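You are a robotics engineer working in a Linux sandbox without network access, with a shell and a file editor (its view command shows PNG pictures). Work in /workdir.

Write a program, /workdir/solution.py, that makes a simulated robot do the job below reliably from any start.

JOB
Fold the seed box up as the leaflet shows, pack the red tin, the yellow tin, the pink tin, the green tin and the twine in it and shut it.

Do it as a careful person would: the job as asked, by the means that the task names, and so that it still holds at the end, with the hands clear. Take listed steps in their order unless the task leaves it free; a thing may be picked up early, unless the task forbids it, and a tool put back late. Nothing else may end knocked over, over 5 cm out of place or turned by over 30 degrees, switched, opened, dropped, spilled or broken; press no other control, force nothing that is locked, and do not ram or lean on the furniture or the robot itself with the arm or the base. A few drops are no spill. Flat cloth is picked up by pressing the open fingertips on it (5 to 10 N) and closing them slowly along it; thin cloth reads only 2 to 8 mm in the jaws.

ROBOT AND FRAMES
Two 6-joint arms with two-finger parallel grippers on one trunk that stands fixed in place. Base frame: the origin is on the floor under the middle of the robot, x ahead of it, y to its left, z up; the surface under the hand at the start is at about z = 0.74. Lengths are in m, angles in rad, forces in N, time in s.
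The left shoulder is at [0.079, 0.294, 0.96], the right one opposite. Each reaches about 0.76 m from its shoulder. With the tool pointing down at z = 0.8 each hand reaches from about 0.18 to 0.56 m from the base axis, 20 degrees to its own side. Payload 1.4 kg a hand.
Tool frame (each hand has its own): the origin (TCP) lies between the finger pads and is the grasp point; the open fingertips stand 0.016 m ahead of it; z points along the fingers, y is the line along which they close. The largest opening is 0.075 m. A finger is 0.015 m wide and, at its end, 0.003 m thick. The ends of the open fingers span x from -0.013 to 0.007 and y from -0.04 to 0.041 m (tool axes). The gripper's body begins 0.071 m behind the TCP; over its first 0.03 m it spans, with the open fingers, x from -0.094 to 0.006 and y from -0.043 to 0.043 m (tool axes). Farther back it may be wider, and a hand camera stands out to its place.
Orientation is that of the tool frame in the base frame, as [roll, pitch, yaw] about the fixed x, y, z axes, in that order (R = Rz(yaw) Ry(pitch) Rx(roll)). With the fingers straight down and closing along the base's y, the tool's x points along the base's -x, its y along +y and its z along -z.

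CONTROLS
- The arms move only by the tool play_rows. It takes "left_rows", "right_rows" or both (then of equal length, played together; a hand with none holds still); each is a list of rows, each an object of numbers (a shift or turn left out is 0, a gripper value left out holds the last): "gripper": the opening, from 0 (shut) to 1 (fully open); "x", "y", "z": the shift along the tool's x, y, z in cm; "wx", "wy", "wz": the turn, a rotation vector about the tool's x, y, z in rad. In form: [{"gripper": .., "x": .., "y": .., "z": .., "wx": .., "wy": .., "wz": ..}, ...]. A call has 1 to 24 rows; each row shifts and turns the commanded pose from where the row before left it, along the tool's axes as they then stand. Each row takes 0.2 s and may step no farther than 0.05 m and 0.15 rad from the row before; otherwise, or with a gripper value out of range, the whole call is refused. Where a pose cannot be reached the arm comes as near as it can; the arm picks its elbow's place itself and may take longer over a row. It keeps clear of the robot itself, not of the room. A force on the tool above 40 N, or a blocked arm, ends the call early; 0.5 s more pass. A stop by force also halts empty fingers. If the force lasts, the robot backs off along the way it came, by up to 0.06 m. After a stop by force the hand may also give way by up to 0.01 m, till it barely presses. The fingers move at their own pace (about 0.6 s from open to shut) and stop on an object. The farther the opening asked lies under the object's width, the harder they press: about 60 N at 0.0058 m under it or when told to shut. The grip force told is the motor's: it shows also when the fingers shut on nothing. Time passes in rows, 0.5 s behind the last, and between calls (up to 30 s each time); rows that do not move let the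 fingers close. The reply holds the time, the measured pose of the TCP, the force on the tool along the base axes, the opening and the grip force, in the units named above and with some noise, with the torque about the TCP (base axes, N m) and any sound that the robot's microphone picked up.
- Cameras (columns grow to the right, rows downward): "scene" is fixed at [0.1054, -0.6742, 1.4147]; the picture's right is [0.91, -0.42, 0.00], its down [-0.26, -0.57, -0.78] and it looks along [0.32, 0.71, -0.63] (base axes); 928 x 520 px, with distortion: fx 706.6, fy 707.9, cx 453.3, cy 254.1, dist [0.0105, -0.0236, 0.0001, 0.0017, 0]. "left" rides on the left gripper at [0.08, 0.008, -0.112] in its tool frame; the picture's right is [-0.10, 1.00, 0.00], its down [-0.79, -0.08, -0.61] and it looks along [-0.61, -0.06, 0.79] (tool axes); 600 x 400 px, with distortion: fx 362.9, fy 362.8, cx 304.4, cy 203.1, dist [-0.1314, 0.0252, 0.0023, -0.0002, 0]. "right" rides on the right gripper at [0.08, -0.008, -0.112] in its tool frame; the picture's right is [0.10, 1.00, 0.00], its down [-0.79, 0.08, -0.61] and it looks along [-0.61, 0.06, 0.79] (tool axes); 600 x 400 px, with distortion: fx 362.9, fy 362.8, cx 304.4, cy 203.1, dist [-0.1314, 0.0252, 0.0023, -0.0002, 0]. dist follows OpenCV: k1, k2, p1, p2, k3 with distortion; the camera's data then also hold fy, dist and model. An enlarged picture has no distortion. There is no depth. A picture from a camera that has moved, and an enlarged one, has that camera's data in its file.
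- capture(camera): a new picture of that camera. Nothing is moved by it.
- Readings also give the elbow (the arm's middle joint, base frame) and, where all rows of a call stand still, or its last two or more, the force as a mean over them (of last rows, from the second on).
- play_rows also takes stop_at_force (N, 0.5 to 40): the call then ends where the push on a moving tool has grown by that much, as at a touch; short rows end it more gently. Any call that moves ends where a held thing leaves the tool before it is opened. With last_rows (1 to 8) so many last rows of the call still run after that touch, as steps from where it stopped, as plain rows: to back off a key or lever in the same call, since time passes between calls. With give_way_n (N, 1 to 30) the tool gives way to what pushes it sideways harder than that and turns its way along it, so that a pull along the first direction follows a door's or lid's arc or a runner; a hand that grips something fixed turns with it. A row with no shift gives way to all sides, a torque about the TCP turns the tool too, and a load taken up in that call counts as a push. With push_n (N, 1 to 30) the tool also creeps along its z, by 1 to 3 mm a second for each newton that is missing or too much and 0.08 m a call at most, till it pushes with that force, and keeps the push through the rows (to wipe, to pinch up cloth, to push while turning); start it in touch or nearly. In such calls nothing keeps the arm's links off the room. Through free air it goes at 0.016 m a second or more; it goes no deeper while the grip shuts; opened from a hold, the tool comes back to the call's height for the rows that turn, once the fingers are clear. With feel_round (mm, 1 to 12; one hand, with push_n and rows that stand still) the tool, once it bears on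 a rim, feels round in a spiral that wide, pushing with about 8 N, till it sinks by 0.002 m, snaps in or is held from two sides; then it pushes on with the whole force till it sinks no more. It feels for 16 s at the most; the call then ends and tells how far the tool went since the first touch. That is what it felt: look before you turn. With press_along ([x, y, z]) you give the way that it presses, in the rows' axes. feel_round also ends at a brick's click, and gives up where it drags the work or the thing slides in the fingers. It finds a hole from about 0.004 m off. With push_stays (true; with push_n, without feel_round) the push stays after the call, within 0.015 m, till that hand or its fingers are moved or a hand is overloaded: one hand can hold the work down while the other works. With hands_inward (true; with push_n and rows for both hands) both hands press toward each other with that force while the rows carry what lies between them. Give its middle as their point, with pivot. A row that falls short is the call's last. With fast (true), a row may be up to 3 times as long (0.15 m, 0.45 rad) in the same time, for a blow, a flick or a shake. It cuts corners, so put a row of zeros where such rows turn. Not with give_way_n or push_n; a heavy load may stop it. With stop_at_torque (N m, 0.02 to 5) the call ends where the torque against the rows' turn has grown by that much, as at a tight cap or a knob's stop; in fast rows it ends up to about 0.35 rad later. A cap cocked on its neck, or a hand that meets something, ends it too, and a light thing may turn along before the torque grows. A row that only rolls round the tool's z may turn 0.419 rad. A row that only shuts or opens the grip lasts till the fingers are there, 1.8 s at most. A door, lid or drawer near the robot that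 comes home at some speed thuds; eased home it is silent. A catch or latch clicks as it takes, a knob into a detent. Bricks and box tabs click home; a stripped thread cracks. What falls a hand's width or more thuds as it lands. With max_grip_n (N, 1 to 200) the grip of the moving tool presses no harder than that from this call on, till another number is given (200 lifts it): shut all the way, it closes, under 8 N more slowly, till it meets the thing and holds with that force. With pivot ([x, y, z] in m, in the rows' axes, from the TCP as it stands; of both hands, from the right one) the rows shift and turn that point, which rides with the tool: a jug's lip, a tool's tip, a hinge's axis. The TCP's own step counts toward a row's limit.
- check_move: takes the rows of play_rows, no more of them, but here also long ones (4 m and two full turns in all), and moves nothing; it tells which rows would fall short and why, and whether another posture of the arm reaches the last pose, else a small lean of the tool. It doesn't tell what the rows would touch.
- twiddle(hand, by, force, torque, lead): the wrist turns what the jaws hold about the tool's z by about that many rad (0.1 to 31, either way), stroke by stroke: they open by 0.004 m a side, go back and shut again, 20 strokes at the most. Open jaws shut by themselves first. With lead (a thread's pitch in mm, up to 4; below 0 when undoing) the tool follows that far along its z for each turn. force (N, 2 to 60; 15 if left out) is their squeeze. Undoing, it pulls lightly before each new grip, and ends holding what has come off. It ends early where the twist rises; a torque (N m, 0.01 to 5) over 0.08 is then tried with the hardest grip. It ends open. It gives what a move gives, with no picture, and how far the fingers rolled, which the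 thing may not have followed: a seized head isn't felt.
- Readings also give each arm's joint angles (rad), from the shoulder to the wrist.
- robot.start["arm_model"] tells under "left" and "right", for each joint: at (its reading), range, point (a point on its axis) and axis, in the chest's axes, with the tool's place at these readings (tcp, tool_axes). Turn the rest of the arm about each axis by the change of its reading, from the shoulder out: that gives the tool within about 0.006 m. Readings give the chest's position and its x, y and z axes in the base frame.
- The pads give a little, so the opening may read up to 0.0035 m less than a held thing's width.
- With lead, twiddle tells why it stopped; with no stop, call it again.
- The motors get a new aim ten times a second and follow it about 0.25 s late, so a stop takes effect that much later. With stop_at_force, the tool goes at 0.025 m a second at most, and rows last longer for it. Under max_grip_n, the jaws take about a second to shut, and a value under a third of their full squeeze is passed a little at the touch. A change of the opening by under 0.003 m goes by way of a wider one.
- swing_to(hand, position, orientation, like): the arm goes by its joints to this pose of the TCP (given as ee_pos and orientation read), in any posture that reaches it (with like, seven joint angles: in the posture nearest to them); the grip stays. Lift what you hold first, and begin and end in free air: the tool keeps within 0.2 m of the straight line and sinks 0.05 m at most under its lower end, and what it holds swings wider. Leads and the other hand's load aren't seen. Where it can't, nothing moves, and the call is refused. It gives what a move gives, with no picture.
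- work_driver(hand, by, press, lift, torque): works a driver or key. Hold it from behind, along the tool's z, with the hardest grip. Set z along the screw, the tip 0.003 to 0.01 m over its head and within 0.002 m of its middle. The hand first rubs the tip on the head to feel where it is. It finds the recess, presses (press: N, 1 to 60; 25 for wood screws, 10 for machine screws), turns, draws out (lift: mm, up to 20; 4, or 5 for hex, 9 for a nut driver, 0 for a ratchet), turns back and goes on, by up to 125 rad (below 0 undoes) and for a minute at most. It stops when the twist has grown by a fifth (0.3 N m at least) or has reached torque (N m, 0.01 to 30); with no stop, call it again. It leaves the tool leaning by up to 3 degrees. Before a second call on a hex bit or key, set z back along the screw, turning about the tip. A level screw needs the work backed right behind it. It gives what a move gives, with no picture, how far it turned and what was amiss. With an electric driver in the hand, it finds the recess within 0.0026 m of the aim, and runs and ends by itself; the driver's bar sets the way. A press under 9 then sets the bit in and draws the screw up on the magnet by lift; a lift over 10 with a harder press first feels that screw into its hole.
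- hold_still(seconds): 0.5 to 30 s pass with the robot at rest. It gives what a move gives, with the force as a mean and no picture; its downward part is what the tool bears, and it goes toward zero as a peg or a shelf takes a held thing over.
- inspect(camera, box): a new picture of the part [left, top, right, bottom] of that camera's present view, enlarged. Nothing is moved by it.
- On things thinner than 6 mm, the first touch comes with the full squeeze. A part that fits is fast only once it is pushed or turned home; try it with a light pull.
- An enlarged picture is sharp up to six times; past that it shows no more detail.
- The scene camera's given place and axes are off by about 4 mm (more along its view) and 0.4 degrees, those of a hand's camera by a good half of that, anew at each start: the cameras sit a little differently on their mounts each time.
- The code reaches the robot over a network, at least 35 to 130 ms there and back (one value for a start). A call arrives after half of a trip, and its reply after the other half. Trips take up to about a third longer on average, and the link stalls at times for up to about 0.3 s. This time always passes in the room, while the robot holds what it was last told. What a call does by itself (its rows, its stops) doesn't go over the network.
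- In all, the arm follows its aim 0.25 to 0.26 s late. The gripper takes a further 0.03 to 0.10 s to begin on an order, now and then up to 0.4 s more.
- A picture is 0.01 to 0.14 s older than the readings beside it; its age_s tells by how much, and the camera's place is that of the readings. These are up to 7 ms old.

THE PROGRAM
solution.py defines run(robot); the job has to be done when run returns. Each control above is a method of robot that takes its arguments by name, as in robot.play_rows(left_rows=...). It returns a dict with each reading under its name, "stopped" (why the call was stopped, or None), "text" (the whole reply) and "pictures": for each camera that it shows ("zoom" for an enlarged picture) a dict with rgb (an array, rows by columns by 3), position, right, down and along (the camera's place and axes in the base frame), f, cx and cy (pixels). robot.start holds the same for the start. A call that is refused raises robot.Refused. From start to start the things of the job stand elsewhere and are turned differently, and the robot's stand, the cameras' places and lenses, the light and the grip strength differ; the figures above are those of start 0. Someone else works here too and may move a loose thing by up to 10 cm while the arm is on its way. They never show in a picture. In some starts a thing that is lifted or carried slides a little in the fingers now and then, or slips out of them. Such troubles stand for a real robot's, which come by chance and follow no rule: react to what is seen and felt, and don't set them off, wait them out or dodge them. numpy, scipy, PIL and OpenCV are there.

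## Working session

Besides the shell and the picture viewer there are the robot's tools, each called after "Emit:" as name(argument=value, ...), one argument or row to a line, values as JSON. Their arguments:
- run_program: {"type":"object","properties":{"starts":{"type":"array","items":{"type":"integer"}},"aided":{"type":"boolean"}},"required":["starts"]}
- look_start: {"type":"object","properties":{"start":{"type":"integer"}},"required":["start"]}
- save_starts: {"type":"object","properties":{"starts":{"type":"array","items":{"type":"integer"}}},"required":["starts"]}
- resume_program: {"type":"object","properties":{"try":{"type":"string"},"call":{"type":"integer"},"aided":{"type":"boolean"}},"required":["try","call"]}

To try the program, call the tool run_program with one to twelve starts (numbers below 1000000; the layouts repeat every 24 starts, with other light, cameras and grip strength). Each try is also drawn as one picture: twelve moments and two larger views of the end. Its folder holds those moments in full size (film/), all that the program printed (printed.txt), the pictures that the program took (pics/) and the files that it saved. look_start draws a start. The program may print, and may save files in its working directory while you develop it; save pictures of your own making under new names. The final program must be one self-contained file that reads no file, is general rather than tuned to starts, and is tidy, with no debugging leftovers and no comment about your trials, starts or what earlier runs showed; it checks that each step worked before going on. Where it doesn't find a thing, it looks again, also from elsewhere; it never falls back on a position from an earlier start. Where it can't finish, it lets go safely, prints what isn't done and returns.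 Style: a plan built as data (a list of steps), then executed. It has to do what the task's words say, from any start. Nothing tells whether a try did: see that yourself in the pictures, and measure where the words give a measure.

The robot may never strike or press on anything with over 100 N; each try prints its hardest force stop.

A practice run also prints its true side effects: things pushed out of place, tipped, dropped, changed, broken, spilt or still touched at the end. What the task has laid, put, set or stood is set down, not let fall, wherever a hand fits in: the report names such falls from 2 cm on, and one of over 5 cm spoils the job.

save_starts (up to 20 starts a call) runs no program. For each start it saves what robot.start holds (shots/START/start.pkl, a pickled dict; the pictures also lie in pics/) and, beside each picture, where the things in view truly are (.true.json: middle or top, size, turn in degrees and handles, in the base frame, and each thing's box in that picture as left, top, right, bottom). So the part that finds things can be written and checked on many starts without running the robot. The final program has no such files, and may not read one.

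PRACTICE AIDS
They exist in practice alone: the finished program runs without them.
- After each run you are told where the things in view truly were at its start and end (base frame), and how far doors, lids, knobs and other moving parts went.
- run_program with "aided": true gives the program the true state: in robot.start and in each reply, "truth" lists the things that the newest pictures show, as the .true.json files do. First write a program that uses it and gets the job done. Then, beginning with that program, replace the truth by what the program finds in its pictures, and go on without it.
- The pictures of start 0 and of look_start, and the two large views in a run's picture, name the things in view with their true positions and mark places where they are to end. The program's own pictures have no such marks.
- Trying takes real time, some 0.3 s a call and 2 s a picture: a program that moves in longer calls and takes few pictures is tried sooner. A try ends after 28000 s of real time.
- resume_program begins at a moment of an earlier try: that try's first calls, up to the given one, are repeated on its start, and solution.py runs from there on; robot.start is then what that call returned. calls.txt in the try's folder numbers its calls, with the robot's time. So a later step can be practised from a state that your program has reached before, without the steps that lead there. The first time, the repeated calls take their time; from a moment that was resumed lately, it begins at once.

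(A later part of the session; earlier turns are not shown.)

```bash
cd /workdir; cat dev/job.py
```

```text
def cos_sin(degrees):
    return np.cos(np.radians(degrees)), np.sin(np.radians(degrees))


def key_in(F, R, place, point=(0, 0, 16), push=(0, 0, 0), grip=None, **how):
    """The key that puts a point of the tool (mm) at a place (mm) of the frame F; R and push are in that frame too."""
    point = np.array(point) / 1000
    T = F @ pose(R, np.array(place) / 1000 - R @ point)
    return Key(T, None if grip is None else grip / 1000, F[:3, :3] @ push, point, **how)


def on_wall(F, s, flip, pitch, u, v, **how):
    """The key for fingers that straddle a raised side or ear from above, at these flat coordinates."""
    R = np.c_[[0, -s * flip, 0], [0, 0, flip], [-s, 0, 0]] @ ry(np.radians(pitch))
    return key_in(F, R, (s * u, v, 0), **how)


# What swings up with a crease: each panel, its length (mm) and its share in the bending.
STRIPS = {'front': (('front', 51.2, 1.0), ('top', 6.4, 0.45), ('inner', 49.8, 0.42)), 
          'back': (('back', 51.2, 1.0), ('lid', 143.2, 0.75), ('flap', 43.5, 0.2)),
          **{f'{end} {part}': ((f'{end} {part}', length, 1.0),) for end in ('far', 'near') for part, length in (('side', 51.5), ('wing', 42))}}
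STRIPS['flap'] = (('flap', 43.5, 1.0),)


class Crease:
    """Keys for a hand that closes across a flat crease: x runs outward over the panel, z up (mm, degrees, N)."""

    def __init__(self, world, name, along, hand, flip, pitch):
        _, point, axis, _ = PANELS[name]
        self.local = pose(np.c_[np.cross(UP, axis), -axis, UP], point + np.abs(axis) * along / 1000)
        self.name, self.along, self.hand, self.flip, self.pitch, self.overlap = name, along, hand, flip, pitch, 12
        self.panels, lengths, shares = zip(*STRIPS[name])
        self.lengths, self.shares, self.length = np.array(lengths), np.array(shares), sum(lengths)
        self.follow(world)

    def follow(self, world):
        self.frame = world.box @ self.local
        self.rest = np.array([world.fold[panel] for panel in self.panels])

    def finger(self, side, x, z, opening, lean, push, **how):
        R = ry(-np.radians(lean)) @ attitude(-90 * self.flip, self.pitch)
        point = (0.5 + np.clip(self.pitch, -5.5, 5.5), side * self.flip * opening / 2, 16)
        return key_in(self.frame, R, (x, 0, z), point, (push[0], 0, push[1]), **how)

    def outer(self, x, z, opening=75, lean=0, push=(0, 0), **how):
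        return self.finger(1, x, z, opening, lean, push, **how)

    def middle(self, x, z, opening=75, lean=0, push=(0, 0), **how):
        return self.finger(0, x, z, opening, lean, push, **how)

    def inner(self, x, z, opening=75, lean=0, push=(0, 0), **how):
        return self.finger(-1, x, z, opening, lean, push, **how)

    def bent(self, angle):
        change = (angle - self.rest[0]) * self.shares
        return self.rest + np.r_[change[0], np.minimum(change[1:], 10)]

    def touch(self, angles, overlap=0.0):
        """Where a fingertip is that reaches this far past the edge; and the last panel's direction."""
        directions = np.array([cos_sin(a) for a in np.cumsum(angles)])
        c, s = directions[-1]
        return self.lengths @ directions + [1.5 * s, -1.5 * c] - overlap * (directions[-1] if c < 0 else np.array([0, 1])), c, s

    def arc(self, angle, force, **how):
        """The outer pad presses square on the panel with this force; where it has little hold, it leans with the panel."""
        angles = self.bent(angle)
        (place, c, s), slope = self.touch(angles, self.overlap), angles.sum()
        lean = np.interp(slope, (self.rest.sum(), 35, 70), (-4, 10 if self.overlap < 6 else 0, 0)) if self.rest.sum() < 30 else 0
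        along = np.interp(slope, (20, 60), (4.5, 0)) * (force > 0) + 0.2 * force
        opening = np.interp(slope, (40, 70), (75, 35)) if len(angles) > 1 else 75
        return self.outer(*place, opening, lean, force * np.array([-s, c]) - along * np.array([c, s]), grip=opening, **how)

    def approach(self):
        (x, z), _, _ = self.touch(self.rest)
        return [self.outer(x + 12, z + 45), self.outer(x + 9, max(z - 14, -1.5), lean=-4)]

    def held(self, angle, slope, force=0, **how):
        """The jaws hold the last panel at this slope, with the others at their angle and pushed outward."""
        place = self.lengths[:-1].sum() * np.array(cos_sin(angle)) + (self.lengths[-1] - 18) * np.array(cos_sin(slope))
        return self.middle(*place, 3, slope - 90, force * np.array(cos_sin(angle - 90)), **how)

    def palm(self, force, height=0, sway=0, **how):
        """The hand, pitched along the rolled wall between its fingers, bears on that wall's top with its heel."""
        R = attitude(-90 * self.flip, -27)
        key = key_in(self.frame, R, np.array([-3.2, 0, 17]) - height * R[:, 2], push=(sway, 0, -force), **how)
        key.point = np.array([-0.094, 0, -0.071])
        return key

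    def roll(self, slope, force, **how):
        """The inner fingertip bears down on the inner wall; past level, the outer pad backs the front wall."""
        top = np.interp(slope, (150, 200, 230, 270), (6, 12, 30, 90))
        place = self.touch((90, top, slope - 90 - top), 11)[0] + [np.interp(slope, (170, 200, 215, 245), (0, 9, 8, 0)), 0]
        lean = np.interp(slope, (200, 260), (-20, 0))
        opening = min(65, (1.5 - place[0]) / cos_sin(lean)[0] + np.interp(slope, (165, 235, 250), (25, 12, 0)))
        return self.inner(*place, opening, lean, (np.interp(slope, (150, 180, 230, 270), (-2, 0, 0, -4)), -force), grip=opening, **how)

    def felt(self, arm):
        """The panel's angle by the place of the outer fingertip, and the force with which that presses square on it."""
        tip = 1000 * apply(inverse(self.frame) @ arm.T, arm.point)[::2]
        angle = min(np.arange(0.0, 180), key=lambda a: np.linalg.norm((self.touch(self.bent(a), self.overlap)[0] - tip) * [1, 0.5]))
        _, c, s = self.touch(self.bent(angle))
        return angle, self.frame[:3, :3].T @ arm.needed() @ [-s, 0, c]


class Hold:
    """Shut fingers that pin a flat panel to the table."""

    def __init__(self, hand, spot, R):
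        self.hand, self.spot, self.R = hand, spot, R
        self.corner = min(((x, y, 16) for x in (-5, 6) for y in (-2, 2)), key=lambda c: R[2] @ c)

    def key(self, box, height, force=0, **how):
        back = -self.R[:, 2] * height * 0.5 * [1, 1, 0]
        return key_in(box, self.R, np.array([*self.spot[:2], 1.5 + sum(self.spot[2:]) + height]) + back, self.corner, (0, -0.3 * force * (len(self.spot) > 2), -force), grip=0, **how)


LEANS = [rz(np.radians(bearing)) @ ry(np.radians(lean)) @ attitude(spin) for lean in (35, 20, 48) for bearing in range(0, 360, 30) for spin in range(0, 360, 90)]


class Job:
    def __init__(self, robot):
        self.robot, self.hands, self.world = robot, Hands(robot), World()
        self.router = Router(self.hands, self.world)
        self.eyes = Eyes(robot, self.hands, self.world, self.router)
        self.hold = None

    def move(self, hand, *keys, **options):
        self.hands.move({hand: list(keys)}, **options)
        if DEV: rep(self, hand)

    def sweep(self, hand, keys):
        """How much room (m) a hand has along its keys, from its joints' ends and from the room; and what it sweeps."""
        arm, shapes, room = self.hands[hand], [], 1.0
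        for key in keys:
            q, reach = arm.joints(key.T)
            if reach < 0.03:
                return -1.0, None
            shapes.append(balls(arm, q, OPEN if key.grip is None else key.grip))
            room = min(room, reach / 10, self.world.gap_to_room(shapes[-1]) + 0.005)
        return room, tuple(np.concatenate(part) for part in zip(*shapes))

    def holds(self, hand, spots, states, leans):
        """The ways in which a hand can pin the box, with the room that each leaves, its cost and its shape."""
        arm, box, found = self.hands[hand], self.world.box, []
        frames = [self.world.frames(**state) for state in states]
        for (*spot, cost), (rank, R) in product(spots, enumerate(leans)):
            hold = Hold(hand, spot, R)
            q, reach = arm.joints(hold.key(box, 0).T)
            if reach > 0.05 and arm.joints(hold.key(box, 70).T)[1] > 0.03:
                shape = balls(arm, q, 0.0)
                room = min(reach / 10, self.world.gap_to_room(shape) + 0.005)
                if room > 0.008:
                    high = shape[0][:, 2] - shape[1] > TABLE + 0.022 + sum(spot[2:]) / 1000
                    room = min([room] + [self.world.gap_to_box((shape[0][high], shape[1][high]), f) + 0.005 for f in frames])
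                    found.append((room, cost + 0.002 * rank / len(leans) + 0.015 * (1 - arm.share(q, 20 * UP, TIP)), hold, shape))
        return [f for f in found if f[0] > 0.008]

    def arrange(self, options, spots, states, leans=LEANS):
        """Of the options (cost, hand, keys, stance) the stance with most room, and the other hand's hold to go with it."""
        ranked = []
        for cost, hand, keys, stance in options:
            room, swept = self.sweep(hand, keys)
            if room > 0.003:
                ranked.append((min(room, 0.02) - cost, room, cost, hand, swept, stance))
        best, holds = (-1.0, None, None), {}
        for score, room, cost, hand, swept, stance in sorted(ranked, key=lambda r: -r[0]):
            if score <= best[0]:
                break
            if not spots:
                return stance, None
            if hand not in holds:
                holds[hand] = self.holds(other_hand(hand), spots, states, leans)
            for hold_room, hold_cost, hold, shape in sorted(holds[hand], key=lambda h: h[1]):
                least = min(room, hold_room, 0.02)
                if least - cost - hold_cost > best[0]:
                    least = min(least, gap_between_arms(shape, swept))
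                    if least > 0.002 and least - cost - hold_cost > best[0]:
                        best = (least - cost - hold_cost, stance, hold)
        if best[1] is None:
            raise Trouble('the hands cannot get at the box where it lies')
        if DEV: print('arrange', round(best[0], 4), best[1] if isinstance(best[1], tuple) else {k: v for k, v in vars(best[1]).items() if np.ndim(v) == 0}, best[2].spot, best[2].R[:, 2].round(2) * 10)
        return best[1:]

    def open_to(self, hand, opening):
        arm = self.hands[hand]
        if abs(arm.width - opening / 1000) > 0.004:
            self.hands.move({hand: [Key(arm.goal, opening / 1000, rest=3)]}, max_grip_n=200)

    def descend(self, hand, key, *before):
        """Comes down to a key, slowly at the end and with the joints' friction worked off just above it."""
        def above(height, speed):
            return Key(pose(key.T[:3, :3], key.T[:3, 3] + height * UP), key.grip, point=key.point, speed=speed)
        self.hands.move({hand: [*before, above(0.02, 0.12), above(0.006, 0.04)]})
        self.hands.settle([hand])
        self.move(hand, above(0, 0.015))

    def pin(self, hold, force):
        box, hand = self.world.box, hold.hand
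        self.hands.move({hand: [hold.key(box, 20, speed=0.1), hold.key(box, 6, speed=0.04)]}, max_grip_n=200)
        self.hands.settle([hand], within=0.002, tries=2)
        self.move(hand, hold.key(box, 0, speed=0.015), hold.key(box, 0, 3, rest=1), hold.key(box, 0, force / 2), hold.key(box, 0, force, rest=1))
        self.hold = hold, box

    def unpin(self):
        if self.hold:
            hold, box = self.hold
            self.hands.move({hold.hand: [hold.key(box, 0, 8), hold.key(box, 0, rest=1), hold.key(box, 70, speed=0.08)]})
            self.hold = None

    def lift_edge(self, crease, strength):
        """Pinches the panel's edge, with the inner finger on the card before the crease, and rolls the hand inward."""
        hand, arm, length, press = crease.hand, self.hands[crease.hand], crease.length, strength * np.array([-5, -13])
        self.engage(crease)
        self.move(hand, crease.middle(length - 37.5, 0, 75, -1.5, press, rest=2))
        self.move(hand, crease.middle(length - 36, 0, 72, -1.5, press, grip=0, rest=3), max_grip_n=7 * strength)
        opening = arm.width * 1000
        pressed = crease.middle(length - opening / 2, 0, opening, -1.5, press, rest=2)
        self.move(hand, pressed, max_grip_n=14 * strength)
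        opening = arm.width * 1000 + 2
        x = length - opening
        self.move(hand, Key(pressed.T, (opening - 6) / 1000, pressed.push, pressed.point), crease.inner(x, 1.5, opening, 3, press, speed=0.1),
                  crease.inner(x, 1.5, opening, 22, press * [0.5, 0.85], speed=0.1, rest=1), crease.inner(x, 1.5, opening, 8, press * [0, 0.4], speed=0.1))
        self.move(hand, crease.inner(x, 1.5, 75, 4, (0, -2), grip=75, rest=2), crease.outer(length + 12, 45, speed=0.1), max_grip_n=200)

    def engage(self, crease, depth=10):
        """Brings the outer pad against the panel's edge, with the fingertip on the table where that edge is low."""
        (x, z), _, _ = crease.touch(crease.rest)
        height, press = (-1.5, -3) if z < depth + 2 else (z - depth, 0)
        crease.overlap = z - height
        self.descend(crease.hand, crease.outer(x + 9, height, lean=-6, grip=75), crease.outer(x + 12, z + 30))
        self.move(crease.hand, crease.outer(x + 9, height, lean=-6, push=(0, press)), crease.outer(x, height, lean=-6, push=(-2, press), speed=0.03),
                  crease.outer(x, height, lean=-6, push=(1.3 * press - 2, press), rest=int(press < 0)))

    def bend(self, crease, peak, strength):
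        """Pushes a panel over toward the peak angle, step by step, with as much force as it turns out to need."""
        hand, angle, force, pace = crease.hand, crease.rest[0], 1.5 * strength, 19 if len(crease.rest) == 1 else 14
        self.engage(crease)
        if angle < 20:
            self.move(hand, *[crease.arc(angle + a, f * strength, speed=0.045) for a, f in ((0.5, 0.5), (4, 1.5), (12, 3.5), (24, 5))])
            angle, force = angle + 22, 5 * strength
        for _ in range(18):
            if angle > peak - 3:
                break
            self.move(hand, crease.arc(min(angle + pace, peak + 6), force, speed=0.06))
            before, (angle, force) = angle, crease.felt(self.hands[hand])
            force = np.clip(force, 0, 9.5 * strength)
            if angle < before + 2 and (angle > 120 or force > 9 * strength):
                break
        self.wait(8 if angle > 100 else 2)
        back = max(angle - 65, 0.35 * angle)
        x, z = crease.touch(crease.bent(back))[0]
        self.move(hand, *[crease.arc(a, 0, speed=0.08) for a in np.linspace(angle, back, 5)[1:]], crease.outer(x + 10, z + 35, grip=75, speed=0.1))

    def creases(self, name, alongs, pitches=(0, 15, -15, 30, -30), flips=(1, -1)):
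        return [(abs(along - alongs[0]) * 4e-5 + abs(pitch) * 3e-4, Crease(self.world, name, along, hand, flip, pitch))
                for along, hand, flip, pitch in product(alongs, HANDS, flips, pitches)]

    def get_at(self, creases, keys, spots, states, force=20):
< truncated lines 259-286 >
..._still(seconds=seconds))

    def withdraw(self):
        """Lets go of the card and lifts both hands clear of it."""
        self.hold = None
        for hand, arm in self.hands.arm.items():
            if arm.tip[2] < TABLE + 0.1:
                grip = min(arm.width + 0.02, OPEN) if arm.width > 0.0015 else None
                self.hands.move({hand: [Key(arm.T, grip, push=arm.push / 2), Key(arm.T, rest=2)]}, max_grip_n=200)
                inward = (SHOULDER[hand] - arm.tip) * [1, 1, 0]
                for share in (0, 0.05, 0.1):
                    T = pose(arm.T[:3, :3], arm.T[:3, 3] + (TABLE + 0.1 - arm.tip[2]) * UP + share * inward)
                    if arm.joints(T)[1] > 0:
                        self.hands.move({hand: [Key(T, speed=0.08)]})
                        break

    def survey(self):
        self.eyes.survey()

    def drag(self, goal):
        """Slides the box to another place by its raised far side."""
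        start = self.world.box

        def key(box, stance, height=0, **how):
            _, flip, pitch, lean = stance
            return on_wall(panel_frames(box, {'far side': np.radians(lean)})['far side'], 1, flip, pitch, 126 + height, 0, **how)
        options = []
        for stance in product(HANDS, (1, -1), (0, 15, -15, 30, -30), (self.world.fold['far side'], 90)):
            keys = [key(box, stance, height, grip=40) for box in (start, goal) for height in (0, 55)]
            options.append((abs(stance[2]) * 2e-4 + stance[3] * 1e-4, stance[0], keys, stance))
        stance, _ = self.arrange(options, [], [])
        hand = stance[0]
        self.open_to(hand, 40)
        self.router.go(**{hand: key(start, stance, 55).T, other_hand(hand): None})
        self.move(hand, key(start, stance, 25, speed=0.1), key(start, stance, speed=0.06))
        self.hands.settle([hand], within=0.002, tries=2)
        self.move(hand, key(start, stance, grip=0, rest=5), max_grip_n=30)
        self.move(hand, key(goal, stance, speed=0.07))
        self.hands.settle([hand], within=0.002, tries=2)
        self.world.box = goal
        self.move(hand, key(goal, stance, grip=40, rest=2), key(goal, stance, 55, speed=0.1), max_grip_n=200)
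        self.look(hand)

    def side(self, name):
        sign = 1 if name == 'far side' else -1
        spots = [(sign * u, v, abs(u - 30) * 2e-5 + abs(v) * 5e-5) for u in (-20, 10, 40) for v in (-50, -30, 30, 50)]
        self.raise_panel(name, (0, 25, -25), spots, 1.0, 135, 70)

    def ear(self, name):
        """Grips an ear from above and twists it in, well past square."""
        side = PANELS[name][0]
        s, t = (1 if 'far' in name else -1), (1 if 'front' in name else -1)

        def key(stance, angle, height=0, **how):
            _, flip, pitch, lean = stance
            return on_wall(self.world.frames(**{name: angle, side: lean})[name], s, flip, pitch, 130 + height, t * 118, **how)
        options = []
        for stance in product(HANDS, (1, -1), (0, 15, -15, 30, -30), (82, 90)):
            keys = [key(stance, a, grip=10) for a in (60, 100, 152)] + [key(stance, a, h, grip=60) for a in (20, 90) for h in (0, 50)]
            options.append((abs(stance[2]) * 2e-4 + (stance[3] - 82) * 2e-4, stance[0], keys, stance))
        spots = [(u, v, (350 - np.hypot(u - 96 * s, v - 73 * t)) * 1e-5) for u in (-60, 0, 60) for v in (-250, -180, 160)]
        stance, hold = self.arrange(options, spots, [{}])
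        hand, start = stance[0], max(self.world.fold[name], 20)
        self.open_to(hold.hand, 0)
        self.open_to(hand, 60)
        self.router.go(**{hold.hand: hold.key(self.world.box, 70).T, hand: key(stance, start, 50).T})
        self.look(hand)
        self.pin(hold, 12)
        self.move(hand, key(stance, start, 30, speed=0.1), key(stance, start, speed=0.06))
        self.hands.settle([hand], within=0.003, tries=1)
        self.move(hand, key(stance, start, grip=0, rest=5), max_grip_n=15)
        self.move(hand, *[key(stance, a, speed=0.3) for a in np.linspace(start, 152, 9)[1:]])
        self.wait(6)
        if DEV: rep(self, hand)
        self.move(hand, *[key(stance, a, speed=0.3) for a in np.linspace(152, 90, 5)[1:]])
        self.move(hand, key(stance, 90, grip=30, rest=2), key(stance, 90, 50, speed=0.1), max_grip_n=200)
        self.look(hand)
        self.unpin()

    def front(self):
        """Raises the front wall, and breaks the inner wall's crease with that wall in the jaws."""
        spots = [(u, v, abs(u) * 2e-5 + abs(v + 20) * 4e-5) for u in (-30, 0, 30) for v in (-50, -35, -20)]
        crease = self.get_at(self.creases('front', (0, 15, -15)), lambda c: c.approach() + [c.arc(20, 0), c.arc(45, 0), c.held(0, 90), c.held(98, 118)],
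                             spots, [{'front': 90}])
        hand = crease.hand
        for _ in range(7):
            crease.follow(self.world)
            if crease.rest[2] > 20 and crease.rest[0] > 35:
                break
            if crease.rest[0] < 12:
                self.bend(crease, 45, 0.45)
            else:
                self.engage(crease, 18)
                self.move(hand, *[crease.arc(a, f, speed=0.06) for a, f in zip(np.linspace(crease.rest[0], 46, 4)[1:], (0.7, 1.4, 2))])
                (x, z), _, _ = crease.touch(crease.bent(46), 18)
                slope = crease.bent(46).sum() + 2
                self.move(hand, crease.outer(x, z, 20, slope - 88, (-2, 1), grip=20), crease.held(46, slope, -2, grip=0, rest=4), max_grip_n=50)
                self.move(hand, *[crease.held(*k, speed=0.06) for k in ((40, slope, 3), (30, 68, 4.5), (15, 70, 5), (0, 75, 6), (0, 90, 7))])
                self.move(hand, *[crease.held(*k, speed=0.08) for k in ((15, 80, 2), (38, 85, -1), (60, 97, -3), (80, 108, -4), (98, 118, -5))])
                self.wait(2)
                self.move(hand, crease.held(80, 108, -2, speed=0.08), crease.held(58, 95, speed=0.08))
                self.move(hand, crease.held(58, 95, grip=65, rest=2), crease.middle(45, 125, 65, -10, speed=0.1), max_grip_n=200)
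            self.look(hand)
        else:
            raise Trouble('the front wall does not rise')
        self.unpin()

    def roll(self):
        """Rolls the inner wall over the ears, pinches it to the front wall and presses it down till its tabs click."""
        def behind(c, share, **how):
            angles = c.rest + share * ((90, 6, 56) - c.rest)
            place = c.touch(angles, 12)[0] + [3 - 2 * share, 0]
            return c.inner(*place, 65, -20, 4.5 * share * np.array(cos_sin(angles.sum() + 90)), grip=65, **how)

        def approach(c):
            x, z = c.touch(c.rest)[0]
            return [c.inner(x + 20, z + 25, 65, -20, grip=65), c.inner(x + 12, z - 12, 65, -20, speed=0.1)]
        creases = [c for flip in (1, -1) for c in self.creases('front', (-55 * flip, -40 * flip), (0,), (flip,))]
        spots = [(u, v, abs(u) * 2e-5 + abs(v + 20) * 4e-5) for u in (-30, 0, 30) for v in (-50, -35, -20)]
        crease = self.get_at(creases, lambda c: approach(c) + [c.roll(s, 0) for s in (150, 200, 270)] + [c.palm(0), c.palm(0, 60)], spots, [{'front': 90}], 10)
        crease.follow(self.world)
        hand, arm = crease.hand, self.hands[crease.hand]
        self.move(hand, *approach(crease))
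        self.hands.settle([hand], within=0.003, tries=1)
        self.move(hand, *[behind(crease, share, speed=0.06) for share in np.linspace(0, 1, 5)])
        slope, force = 152, 7
        for _ in range(16):
            self.move(hand, crease.roll(slope + 18, force, speed=0.05, rest=1), max_grip_n=50)
            x, z = 1000 * apply(inverse(crease.frame) @ arm.T, arm.point)[::2]
            slope, force = np.degrees(np.arctan2(z - 57, x + 3)) % 360, np.clip(-arm.needed()[2] + 1, 7, 19)
            if slope > 213:
                break
        else:
            raise Trouble('the inner wall does not go over the ears')
        keys = [crease.roll(s, 14, speed=0.1, rest=rest) for s, rest in ((245, 0), (258, 0), (270, 10))]
        for key in keys:
            key.grip = 0
        self.move(hand, *keys)
        self.hands.heard = ''
        opening = 1000 * arm.width + 2.5
        self.move(hand, crease.middle(1.5 - opening / 2, 17, opening, push=(0, -4), rest=1))
        self.move(hand, crease.middle(1.5 - opening / 2, 17, opening, push=(0, -4), grip=opening, rest=3))
        self.move(hand, crease.palm(4, speed=0.05, rest=1), crease.palm(10, rest=1), crease.palm(18, rest=1), crease.palm(26, rest=4))
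        for squeeze in (35, 11, 8, 6, 0) * 6:
            if 'click' in self.hands.heard:
                break
            if squeeze:
                self.move(hand, crease.palm(27, grip=0, rest=7), max_grip_n=squeeze)
            else:
                self.move(hand, *[crease.palm(27, sway=sway, grip=14, rest=2) for sway in (4, -4, 4, -4, 0)])
        else:
            raise Trouble('the tabs do not click into their slots')
        self.move(hand, crease.palm(26, grip=18, rest=4), max_grip_n=12)
        self.move(hand, crease.palm(3, grip=45, rest=2), crease.palm(0, 60, speed=0.1), max_grip_n=200)
        self.look(hand)
        self.unpin()

    def wing(self, name):
        sign = 1 if 'far' in name else -1
        spots = [(sign * u, v, abs(u - 30) * 2e-5 + abs(v + 215) * 5e-5) for u in (-20, 10, 40) for v in (-255, -240, -185, -165, -145)]
        self.raise_panel(name, (-215, -200, -230), spots, 1.0, 168, 80)

    def flap(self):
        """Lifts the lid by its flap, takes the flap in the jaws and lays the lid down again under it."""
        spots = [(u, v, abs(u) * 2e-5 + abs(v + 50) * 4e-5) for u in (-30, 0, 30) for v in (-50, -20, 10)]
        crease = self.get_at(self.creases('back', (0, 25, -25)), lambda c: c.approach() + [c.arc(20, 0), c.arc(50, 0), c.held(57, 65), c.held(9, 95), c.held(9, 122)],
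                             spots, [{'back': 60}])
        hand = crease.hand
        for _ in range(6):
            crease.follow(self.world)
            if crease.rest[2] > 50:
                break
            if crease.touch(crease.rest)[0][1] < 22:
                self.bend(crease, 24, 0.25)
            else:
                self.engage(crease, 18)
                self.move(hand, *[crease.arc(a, f, speed=0.09) for a, f in zip(np.linspace(crease.rest[0], 50, 5)[1:], (0.3, 0.5, 0.7, 0.8))])
                (x, z), _, _ = crease.touch(crease.bent(50), 18)
                angle, slope = 50 + 0.74 * crease.bent(50)[1], crease.bent(50).sum()
                self.move(hand, crease.outer(x, z, 20, slope - 90, (-1, 0.5), grip=20), crease.held(angle, slope, -1, grip=0, rest=4), max_grip_n=50)
                self.move(hand, *[crease.held(*k, speed=0.1) for k in ((50, 70, 0.5), (38, 75, 1), (26, 80, 1.5), (16, 88, 1.5), (10, 100, 2), (9, 122, 2))])
                self.wait(3)
                self.move(hand, *[crease.held(*k, speed=0.1) for k in ((14, 110, 1), (22, 92, 0))])
                key = crease.held(22, 92, grip=50, rest=2)
                self.move(hand, key, Key(pose(key.T[:3, :3], key.T[:3, 3] + 0.06 * UP), speed=0.1), max_grip_n=200)
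            self.look(hand)
        else:
            raise Trouble('the flap does not stay up')
        self.unpin()

    def shut(self):
        """One hand pushes the lid over and holds it ajar; the other steadies the box, then leads the flap in."""
        def push(c, back, lid, reach, lean=35, force=(0, 0), off=2, **how):
            place = 51.2 * np.array(cos_sin(back)) + reach * np.array(cos_sin(back + lid)) + (1.5 + off) * np.array(cos_sin(back + lid - 90))
            return c.middle(*place, 0, -lean, force, grip=0, **how)

        def tuck(lid, flap, force=0, off=2, **how):
            F = self.world.frames(back=89, lid=lid, flap=flap)['flap']
            place = apply(inverse(self.world.box) @ F, np.array([hold.spot[0], -299, -1.5 - off]) / 1000) * 1000
            return key_in(self.world.box, hold.R, place, push=-force * np.array([0, *cos_sin(85 - lid)]), grip=0, **how)

        def keys(c):
            back, lid = c.rest[:2]
            return [push(c, back, lid, 200, 30, off=0), push(c, back, lid, 175, 30, off=22), push(c, back, lid, 130, 30, off=18),
                    push(c, 52, 40, 130), push(c, 80, 25, 30), push(c, 90, 90, 40)]
        self.unpin()
        leans = [rz(np.pi / 2) @ ry(np.radians(lean)) @ attitude(spin, pitch) for lean in (48, 40) for spin in (90, -90) for pitch in (0, 15, -15)]
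        crease, hold = self.arrange([(cost, c.hand, keys(c), c) for cost, c in self.creases('back', (0, 25, -25))],
                                    [(u, 73.5, 51.2, abs(u) * 2e-5) for u in (0, -30, 30)], [dict(back=90, lid=30)], leans)
        hand = crease.hand
        self.open_to(hold.hand, 0)
        self.open_to(hand, 0)
        self.router.go(**{hold.hand: hold.key(self.world.box, 70).T, hand: keys(crease)[0].T})
        self.look(hand)
        self.pin(hold, 12)
        crease.follow(self.world)
        back, lid = crease.rest[:2]
        self.move(hand, *keys(crease)[:3])
        self.move(hand, *[push(crease, back + s * (56 - back), lid + s * (34 - lid), 130, speed=0.08) for s in np.linspace(0, 1, 5)])
        for k in ((62, 32, 100, 35, (-1, 0)), (68, 28, 70, 35, (-1.5, 0)), (76, 24, 45, 35, (-2, 0)), (86, 22, 32, 35, (-3, -0.5)), (90, 32, 32, 35, (-3.5, -2)), (90, 44, 35, 35, (-3, -3))):
            self.move(hand, push(crease, *k, speed=0.06, rest=1))
        box = self.hold[1]
        self.hold = None
        self.move(hold.hand, hold.key(box, 0, 5), hold.key(box, 0, rest=1), Key(box @ pose(np.eye(3), [0, 0.06, 0.03]) @ inverse(box) @ hold.key(box, 0).T))
        self.move(hand, push(crease, 90, 60, 38, force=(-2, -4), speed=0.04, rest=3))
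        self.look(hold.hand)
        lid, flap = self.world.fold['lid'] + self.world.fold['back'] - 89, self.world.fold['flap']
        self.move(hold.hand, tuck(lid, flap, off=35), tuck(lid, flap, off=10, speed=0.06))
        self.hands.settle([hold.hand], within=0.002, tries=2)
        snap(self, 0.16)
        for s in np.linspace(0, 1, 5):
            self.move(hold.hand, tuck(lid + s * (66 - lid), flap + s * (105 - flap), 1 + 5 * s, speed=0.04))
        snap(self, 0.16)
        for lid, force in ((71, 6), (76, 8)):
            self.hands.move({hold.hand: [tuck(lid, 104, 6, speed=0.03, rest=2)], hand: [push(crease, 90, lid, 38, force=(-3, -force))]})
            rep(self, hold.hand); rep(self, hand)
        self.move(hand, push(crease, 90, 82, 38, force=(-3, -13), rest=2))
        self.move(hold.hand, tuck(76, 104, 3, off=5, speed=0.03), tuck(70, 100, off=22, speed=0.05))
        snap(self, 0.16)
        for force in (14, 18):
            self.move(hand, push(crease, 90, 91, 38, force=(-3, -force), rest=3))
        self.wait(4)
        self.move(hand, push(crease, 90, 90, 38, force=(-1, -5), rest=1), push(crease, 90, 90, 38, rest=1))
        self.move(hand, push(crease, 90, 90, 38, off=60, speed=0.06))
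        for _ in range(4):
            self.wait(8)
            rep(self, hand)
        snap(self, 0.16)
```

```bash
cd /workdir; sed -n 256,290p dev/job.py; cat dev/box.py dev/mot.py
```

```text
                for along, hand, flip, pitch in product(alongs, HANDS, flips, pitches)]

    def get_at(self, creases, keys, spots, states, force=20):
        """Chooses among the ways to work at a crease, brings that hand to its first key, and pins the box with the other."""
        self.unpin()
        crease, hold = self.arrange([(cost, c.hand, keys(c), c) for cost, c in creases], spots, states)
        self.open_to(hold.hand, 0)
        self.open_to(crease.hand, 75)
        self.router.go(**{hold.hand: hold.key(self.world.box, 70).T, crease.hand: keys(crease)[0].T})
        self.look(crease.hand)
        self.pin(hold, force)
        return crease

    def raise_panel(self, name, alongs, spots, strength, peak, enough):
        crease = self.get_at(self.creases(name, alongs), lambda c: c.approach() + [c.arc(a, 0) for a in (45, 90, peak + 5)] + [c.inner(-18, 1.5, lean=22)],
                             spots, [{name: 90}])
        for _ in range(8):
            crease.follow(self.world)
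            if crease.rest[0] > enough:
                break
            if crease.rest[0] < 2.5:
                self.lift_edge(crease, strength)
            else:
                self.bend(crease, 45 if crease.rest[0] < 7 else peak, strength)
            self.look(crease.hand)
        else:
            raise Trouble(f'the {name} does not stay up')
        self.unpin()

    def wait(self, seconds):
        self.hands.take(self.robot.hold_still(seconds=seconds))

    def withdraw(self):
        """Lets go of the card and lifts both hands clear of it."""
        self.hold = None
# The blank in its own frame (mm): u across it (far side positive), v toward the front wall, w up.
CARD = 0.003
MID = TABLE + CARD / 2


def mirrored(points):
    return [(-u, v) for u, v in points]


def both_halves(points):
    return points + mirrored(points)[::-1]


def make_panels():
    panels = {
        'floor': (None, (0, 0), (1, 0), both_halves([(96.5, -76.5), (96.5, 76.5)])),
        'front': ('floor', (0, 76.6), (1, 0), both_halves([(97, 76.6), (97, 127.8)])),
        'top': ('front', (0, 127.8), (1, 0), both_halves([(93.5, 127.8), (93.5, 134.2)])),
        'inner': ('top', (0, 134.2), (1, 0), both_halves([(93.5, 134.2), (91.5, 184)])),
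        'back': ('floor', (0, -76.6), (-1, 0), both_halves([(97, -127.8), (97, -76.6)])),
        'lid': ('back', (0, -127.8), (-1, 0), both_halves([(92.5, -271), (92.5, -127.8)])),
        'flap': ('lid', (0, -271), (-1, 0), both_halves([(74, -314.5), (86, -271)])),
    }
    ear = [(100, 73.3), (146, 73.3), (146, 114), (137, 132), (100, 132)]
    wing = [(92.5, -265), (134.5, -249), (134.5, -182), (123, -159), (109, -141.5), (92.5, -133.5)]
    for s, name in ((1, 'far'), (-1, 'near')):
        def put(points, t=1):
            return [(s * u, t * v) for u, v in points][::s * t]
        side = name + ' side'
        panels[side] = ('floor', (96.5 * s, 0), (0, -s), put([(96.5, -73.3), (148, -73.3), (148, 73.3), (96.5, 73.3)]))
        panels[name + ' front ear'] = (side, (0, 73.3), (1, 0), put(ear))
        panels[name + ' back ear'] = (side, (0, -73.3), (-1, 0), put(ear, -1))
        panels[name + ' wing'] = ('lid', (92.5 * s, 0), (0, -s), put(wing))
    return {k: (parent, np.array([*p, 0]) / 1000, np.array([*a, 0.0]), np.array(outline, float) / 1000)
            for k, (parent, p, a, outline) in panels.items()}


PANELS = make_panels()


def panel_frames(T, angles):
    """The place of each panel's flat coordinates, for a box at T with these fold angles (rad)."""
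    frames = {}
    for name, (parent, point, axis, _) in PANELS.items():
        if parent is None:
            frames[name] = T
        else:
            R = rot(axis, angles.get(name, 0.0))
            frames[name] = frames[parent] @ pose(R, point - R @ point)
    return frames


def box_frame(x, y, yaw):
    return pose(rz(yaw), [x, y, MID])


def moved(box, change):
    return box @ box_frame(*change) @ pose(np.eye(3), [0, 0, -MID])


def yaw_of(T):
    return np.arctan2(T[1, 0], T[0, 0])
DOWN = np.diag([-1.0, 1.0, -1.0])
OPEN = 0.075
FRICTION = np.array([4.5, 13.5, 8.0, 4.5, 7.5, 7.5]) / 1000
STIFFNESS = np.array([80.0, 80.0, 80.0, 10.0, 10.0, 10.0])
PLAY = 0.0022
MOST_LEAD = 0.2
# An arm's errors: joint zeros, shift and tilt of its mount, shift and turn of its camera.
ERROR_SPREAD = np.array([0.035] * 6 + [0.01, 0.005, 0.004] + [0.01] * 2 + [0.0015] * 3 + [0.004] * 3)


class Trouble(Exception):
    pass


def attitude(yaw, pitch=0.0, roll=0.0):
    """Fingers down, pitched away from the camera, rolled along the closing line, then turned (degrees)."""
    y, p, r = np.radians([yaw, pitch, roll])
    return rz(y) @ rx(r) @ ry(-p) @ DOWN


def at_tip(R, tip):
    return pose(R, np.asarray(tip) - R @ TIP)


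def between(A, B, s):
    R = A[:3, :3] @ from_rotvec(s * rotvec(A[:3, :3].T @ B[:3, :3]))
    return at_tip(R, (1 - s) * apply(A, TIP) + s * apply(B, TIP))


def read_pose(hand, reading):
    return pose(Rot.from_euler('xyz', reading[hand + '_orientation']).as_matrix(), reading[hand + '_ee_pos'])


def mount(hand, error):
    R = from_rotvec([error[9], error[10], 0.0])
    return pose(R, SHOULDER[hand] - R @ SHOULDER[hand] + error[6:9])


def wrist_sag(hand, q):
    points, axes, T = chain(hand, q)
    torque = np.sum(np.cross(apply(T, [-0.035, 0, -0.11]) - points, [0, 0, -9.0]) * axes, 1)
    return np.tanh(torque / 0.05) * [0, 0, 0, 0.004, 0.002, 0.004]


def true_pose(hand, q, side, error):
    return mount(hand, error) @ forward(hand, q + error[:6] + wrist_sag(hand, q) - PLAY * side)


class Key:
    """Where a hand is to be: tool pose, opening (m), and the force (N, base axes) that a point of it is to push with."""

    def __init__(self, T, grip=None, push=(0, 0, 0), point=TIP, speed=0.15, by_joints=False, rest=0):
        self.T, self.grip, self.push, self.point = T, grip, np.array(push, float), np.array(point, float)
        self.speed, self.by_joints, self.rest = speed, by_joints, rest


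class Arm:
    def __init__(self, hand, reading):
        self.hand = hand
        self.error = np.zeros(17)
        self.side, self.bias, self.push = np.zeros(6), np.zeros(6), np.zeros(3)
        self.point, self.in_doubt = TIP, False
        self.sent = read_pose(hand, reading)
        self.read(reading)
        self.aim = self.q.copy()
        self.grip = self.width

    def read(self, reading):
        self.q = solve_joints(self.hand, read_pose(self.hand, reading))[0]
        self.width = reading[self.hand + '_gripper_width']
        self.force = np.array(reading.get(self.hand + '_mean force', reading[self.hand + '_contact_force']))

    def restart(self, reading):
        self.sent, self.aim, self.push, self.bias = read_pose(self.hand, reading), self.q.copy(), np.zeros(3), np.zeros(6)
        self.in_doubt = True

    @property
    def T(self):
        return true_pose(self.hand, self.q, self.side, self.error)

    @property
    def tip(self):
        return apply(self.T, TIP)

    @property
    def goal(self):
        return true_pose(self.hand, self.aim, self.side, self.error)

    def needed(self):
        """The push that would bring the fingertips to their goal against what holds them now."""
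        J = jacobian(self.hand, self.q, self.point)[:3]
        return self.push + np.linalg.solve(J / STIFFNESS @ J.T, apply(self.goal, self.point) - apply(self.T, self.point))

    def joints(self, T):
        q, room = solve_joints(self.hand, inverse(mount(self.hand, self.error)) @ T)
        q = q - self.error[:6]
        return q - wrist_sag(self.hand, q), min(room + 0.03, np.min(q - Q_LOW), np.min(Q_HIGH - q))

    def share(self, q, push, point):
        """How much of a push the soft joints can give before the arm counts as blocked."""
        return MOST_LEAD / max(MOST_LEAD, np.abs(jacobian(self.hand, q, point)[:3].T @ push / STIFFNESS).max())

    def row(self, q, push, grip):
        """The row that leads the joints to q, allowing for their friction and for the push."""
        self.side = np.clip(self.side + (q - self.aim - PLAY * self.side) / 0.004, -1, 1)
        self.aim, self.push = q + PLAY * self.side, push * self.share(q, push, self.point)
        lead = jacobian(self.hand, q, self.point)[:3].T @ self.push / STIFFNESS
        command = np.clip(self.aim + FRICTION * self.side + self.bias + lead, Q_LOW + 0.005, Q_HIGH - 0.005)
        T = forward(self.hand, command)
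        step = inverse(self.sent) @ T
        shift, turn = step[:3, 3], rotvec(step[:3, :3])
        share = min(1.0, 0.0495 / max(np.linalg.norm(shift), 1e-9), 0.149 / max(np.linalg.norm(turn), 1e-9))
        self.sent = self.sent @ pose(from_rotvec(turn * share), shift * share)
        row = dict(zip(('x', 'y', 'z', 'wx', 'wy', 'wz'), map(float, np.r_[100 * shift, turn] * share)))
        if grip is not None and abs(grip - self.grip) > 1e-6:
            self.grip = grip
            row['gripper'] = float(np.clip(grip / OPEN, 0, 1))
        return row


class Hands:
    def __init__(self, robot):
        self.robot = robot
        self.reading, self.heard = robot.start, ''
        self.arm = {h: Arm(h, robot.start) for h in HANDS}

    def __getitem__(self, hand):
        return self.arm[hand]

    def take(self, reply):
        self.reading = reply
        self.heard += ''.join(line for line in reply['text'].split('\n') if line.startswith('heard'))
        for arm in self.arm.values():
            arm.read(reply)

    def play(self, rows, **options):
        count = len(next(iter(rows.values())))
        for k in range(0, count, 24):
            reply = self.robot.play_rows(**{h + '_rows': r[k:k + 24] for h, r in rows.items()}, **options)
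            self.take(reply)
            if reply['stopped'] or 'short by' in reply['text']:
                for arm in self.arm.values():
                    arm.restart(reply)
                raise Trouble(reply['stopped'] or [line for line in reply['text'].split('\n') if 'short by' in line][0])

    def move(self, paths, **options):
        """Leads each hand through its keys; the hands pass their n-th keys together."""
        for hand, path in paths.items():
            if min(self[hand].joints(key.T)[1] for key in path) < -0.01:
                raise Trouble(f'a pose is out of the {hand} arm\'s reach')
        rows = {h: [] for h in paths}
        for n in range(max(map(len, paths.values()))):
            keys = {h: path[min(n, len(path) - 1)] for h, path in paths.items()}
            legs = {h: self.leg(self[h], key) for h, key in keys.items()}
            count = max(c for c, _ in legs.values())
            rest = max(key.rest for key in keys.values())
            for h, key in keys.items():
                arm, grip, push, point = self[h], self[h].grip, self[h].push, self[h].point
                for k in range(count + rest):
                    s = min(1.0, (k + 1) / count)
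                    width = None if key.grip is None else grip + s * (key.grip - grip)
                    if width is not None and s < 1 and min(abs(width - arm.grip), abs(width - key.grip)) < 0.0035:
                        width = None
                    arm.point = point + s * (key.point - point)
                    rows[h].append(arm.row(legs[h][1](s), push + s * (key.push - push), width))
        self.play(rows, **options)

    def travel(self, hand, way):
        arm = self[hand]
        arm.bias = np.zeros(6)
        self.move({hand: [Key(true_pose(hand, q, 0, arm.error), speed=0.2, by_joints=True) for q in way]})
        if arm.in_doubt:
            arm.sent, arm.in_doubt = forward(hand, arm.q + FRICTION * arm.side), False
            self.move({hand: [Key(arm.goal, rest=1)]})

    @staticmethod
    def leg(arm, key):
        A, start = arm.goal, arm.aim - PLAY * arm.side
        end = arm.joints(key.T)[0]

        def joints(s):
            return start + s * (end - start) if key.by_joints else arm.joints(between(A, key.T, s))[0]
        poses = [forward(arm.hand, joints(s)) for s in np.linspace(0, 1, 5)]
        way = 4 * max(np.linalg.norm(P[:3, 3] - Q[:3, 3]) for P, Q in zip(poses, poses[1:]))
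        turn = 4 * max(np.linalg.norm(rotvec(P[:3, :3].T @ Q[:3, :3])) for P, Q in zip(poses, poses[1:]))
        return max(1, int(np.ceil(max(way / min(0.2 * key.speed, 0.042), turn / min(1.6 * key.speed, 0.13)) - 0.05))), joints

    def settle(self, hands, within=0.0012, tries=3):
        """Works off what the joints' friction has left of the way; only for hands that touch nothing."""
        for _ in range(tries):
            rows = {}
            for arm in map(self.arm.get, hands):
                if np.linalg.norm(apply(arm.goal, TIP) - arm.tip) > within:
                    miss, side = arm.aim - arm.q, arm.side.copy()
                    turned = (miss * side < 0) & (np.abs(miss) > 0.003)
                    arm.bias = np.clip(arm.bias + np.where(turned, 0.6, 1.0) * miss, -0.03, 0.03)
                    target = arm.aim - PLAY * side
                    arm.side = np.where(turned, np.sign(miss), side)
                    arm.aim = target + PLAY * arm.side
                    rows[arm.hand] = [arm.row(target, arm.push, None)]
            if not rows:
                break
            self.play(rows)
```

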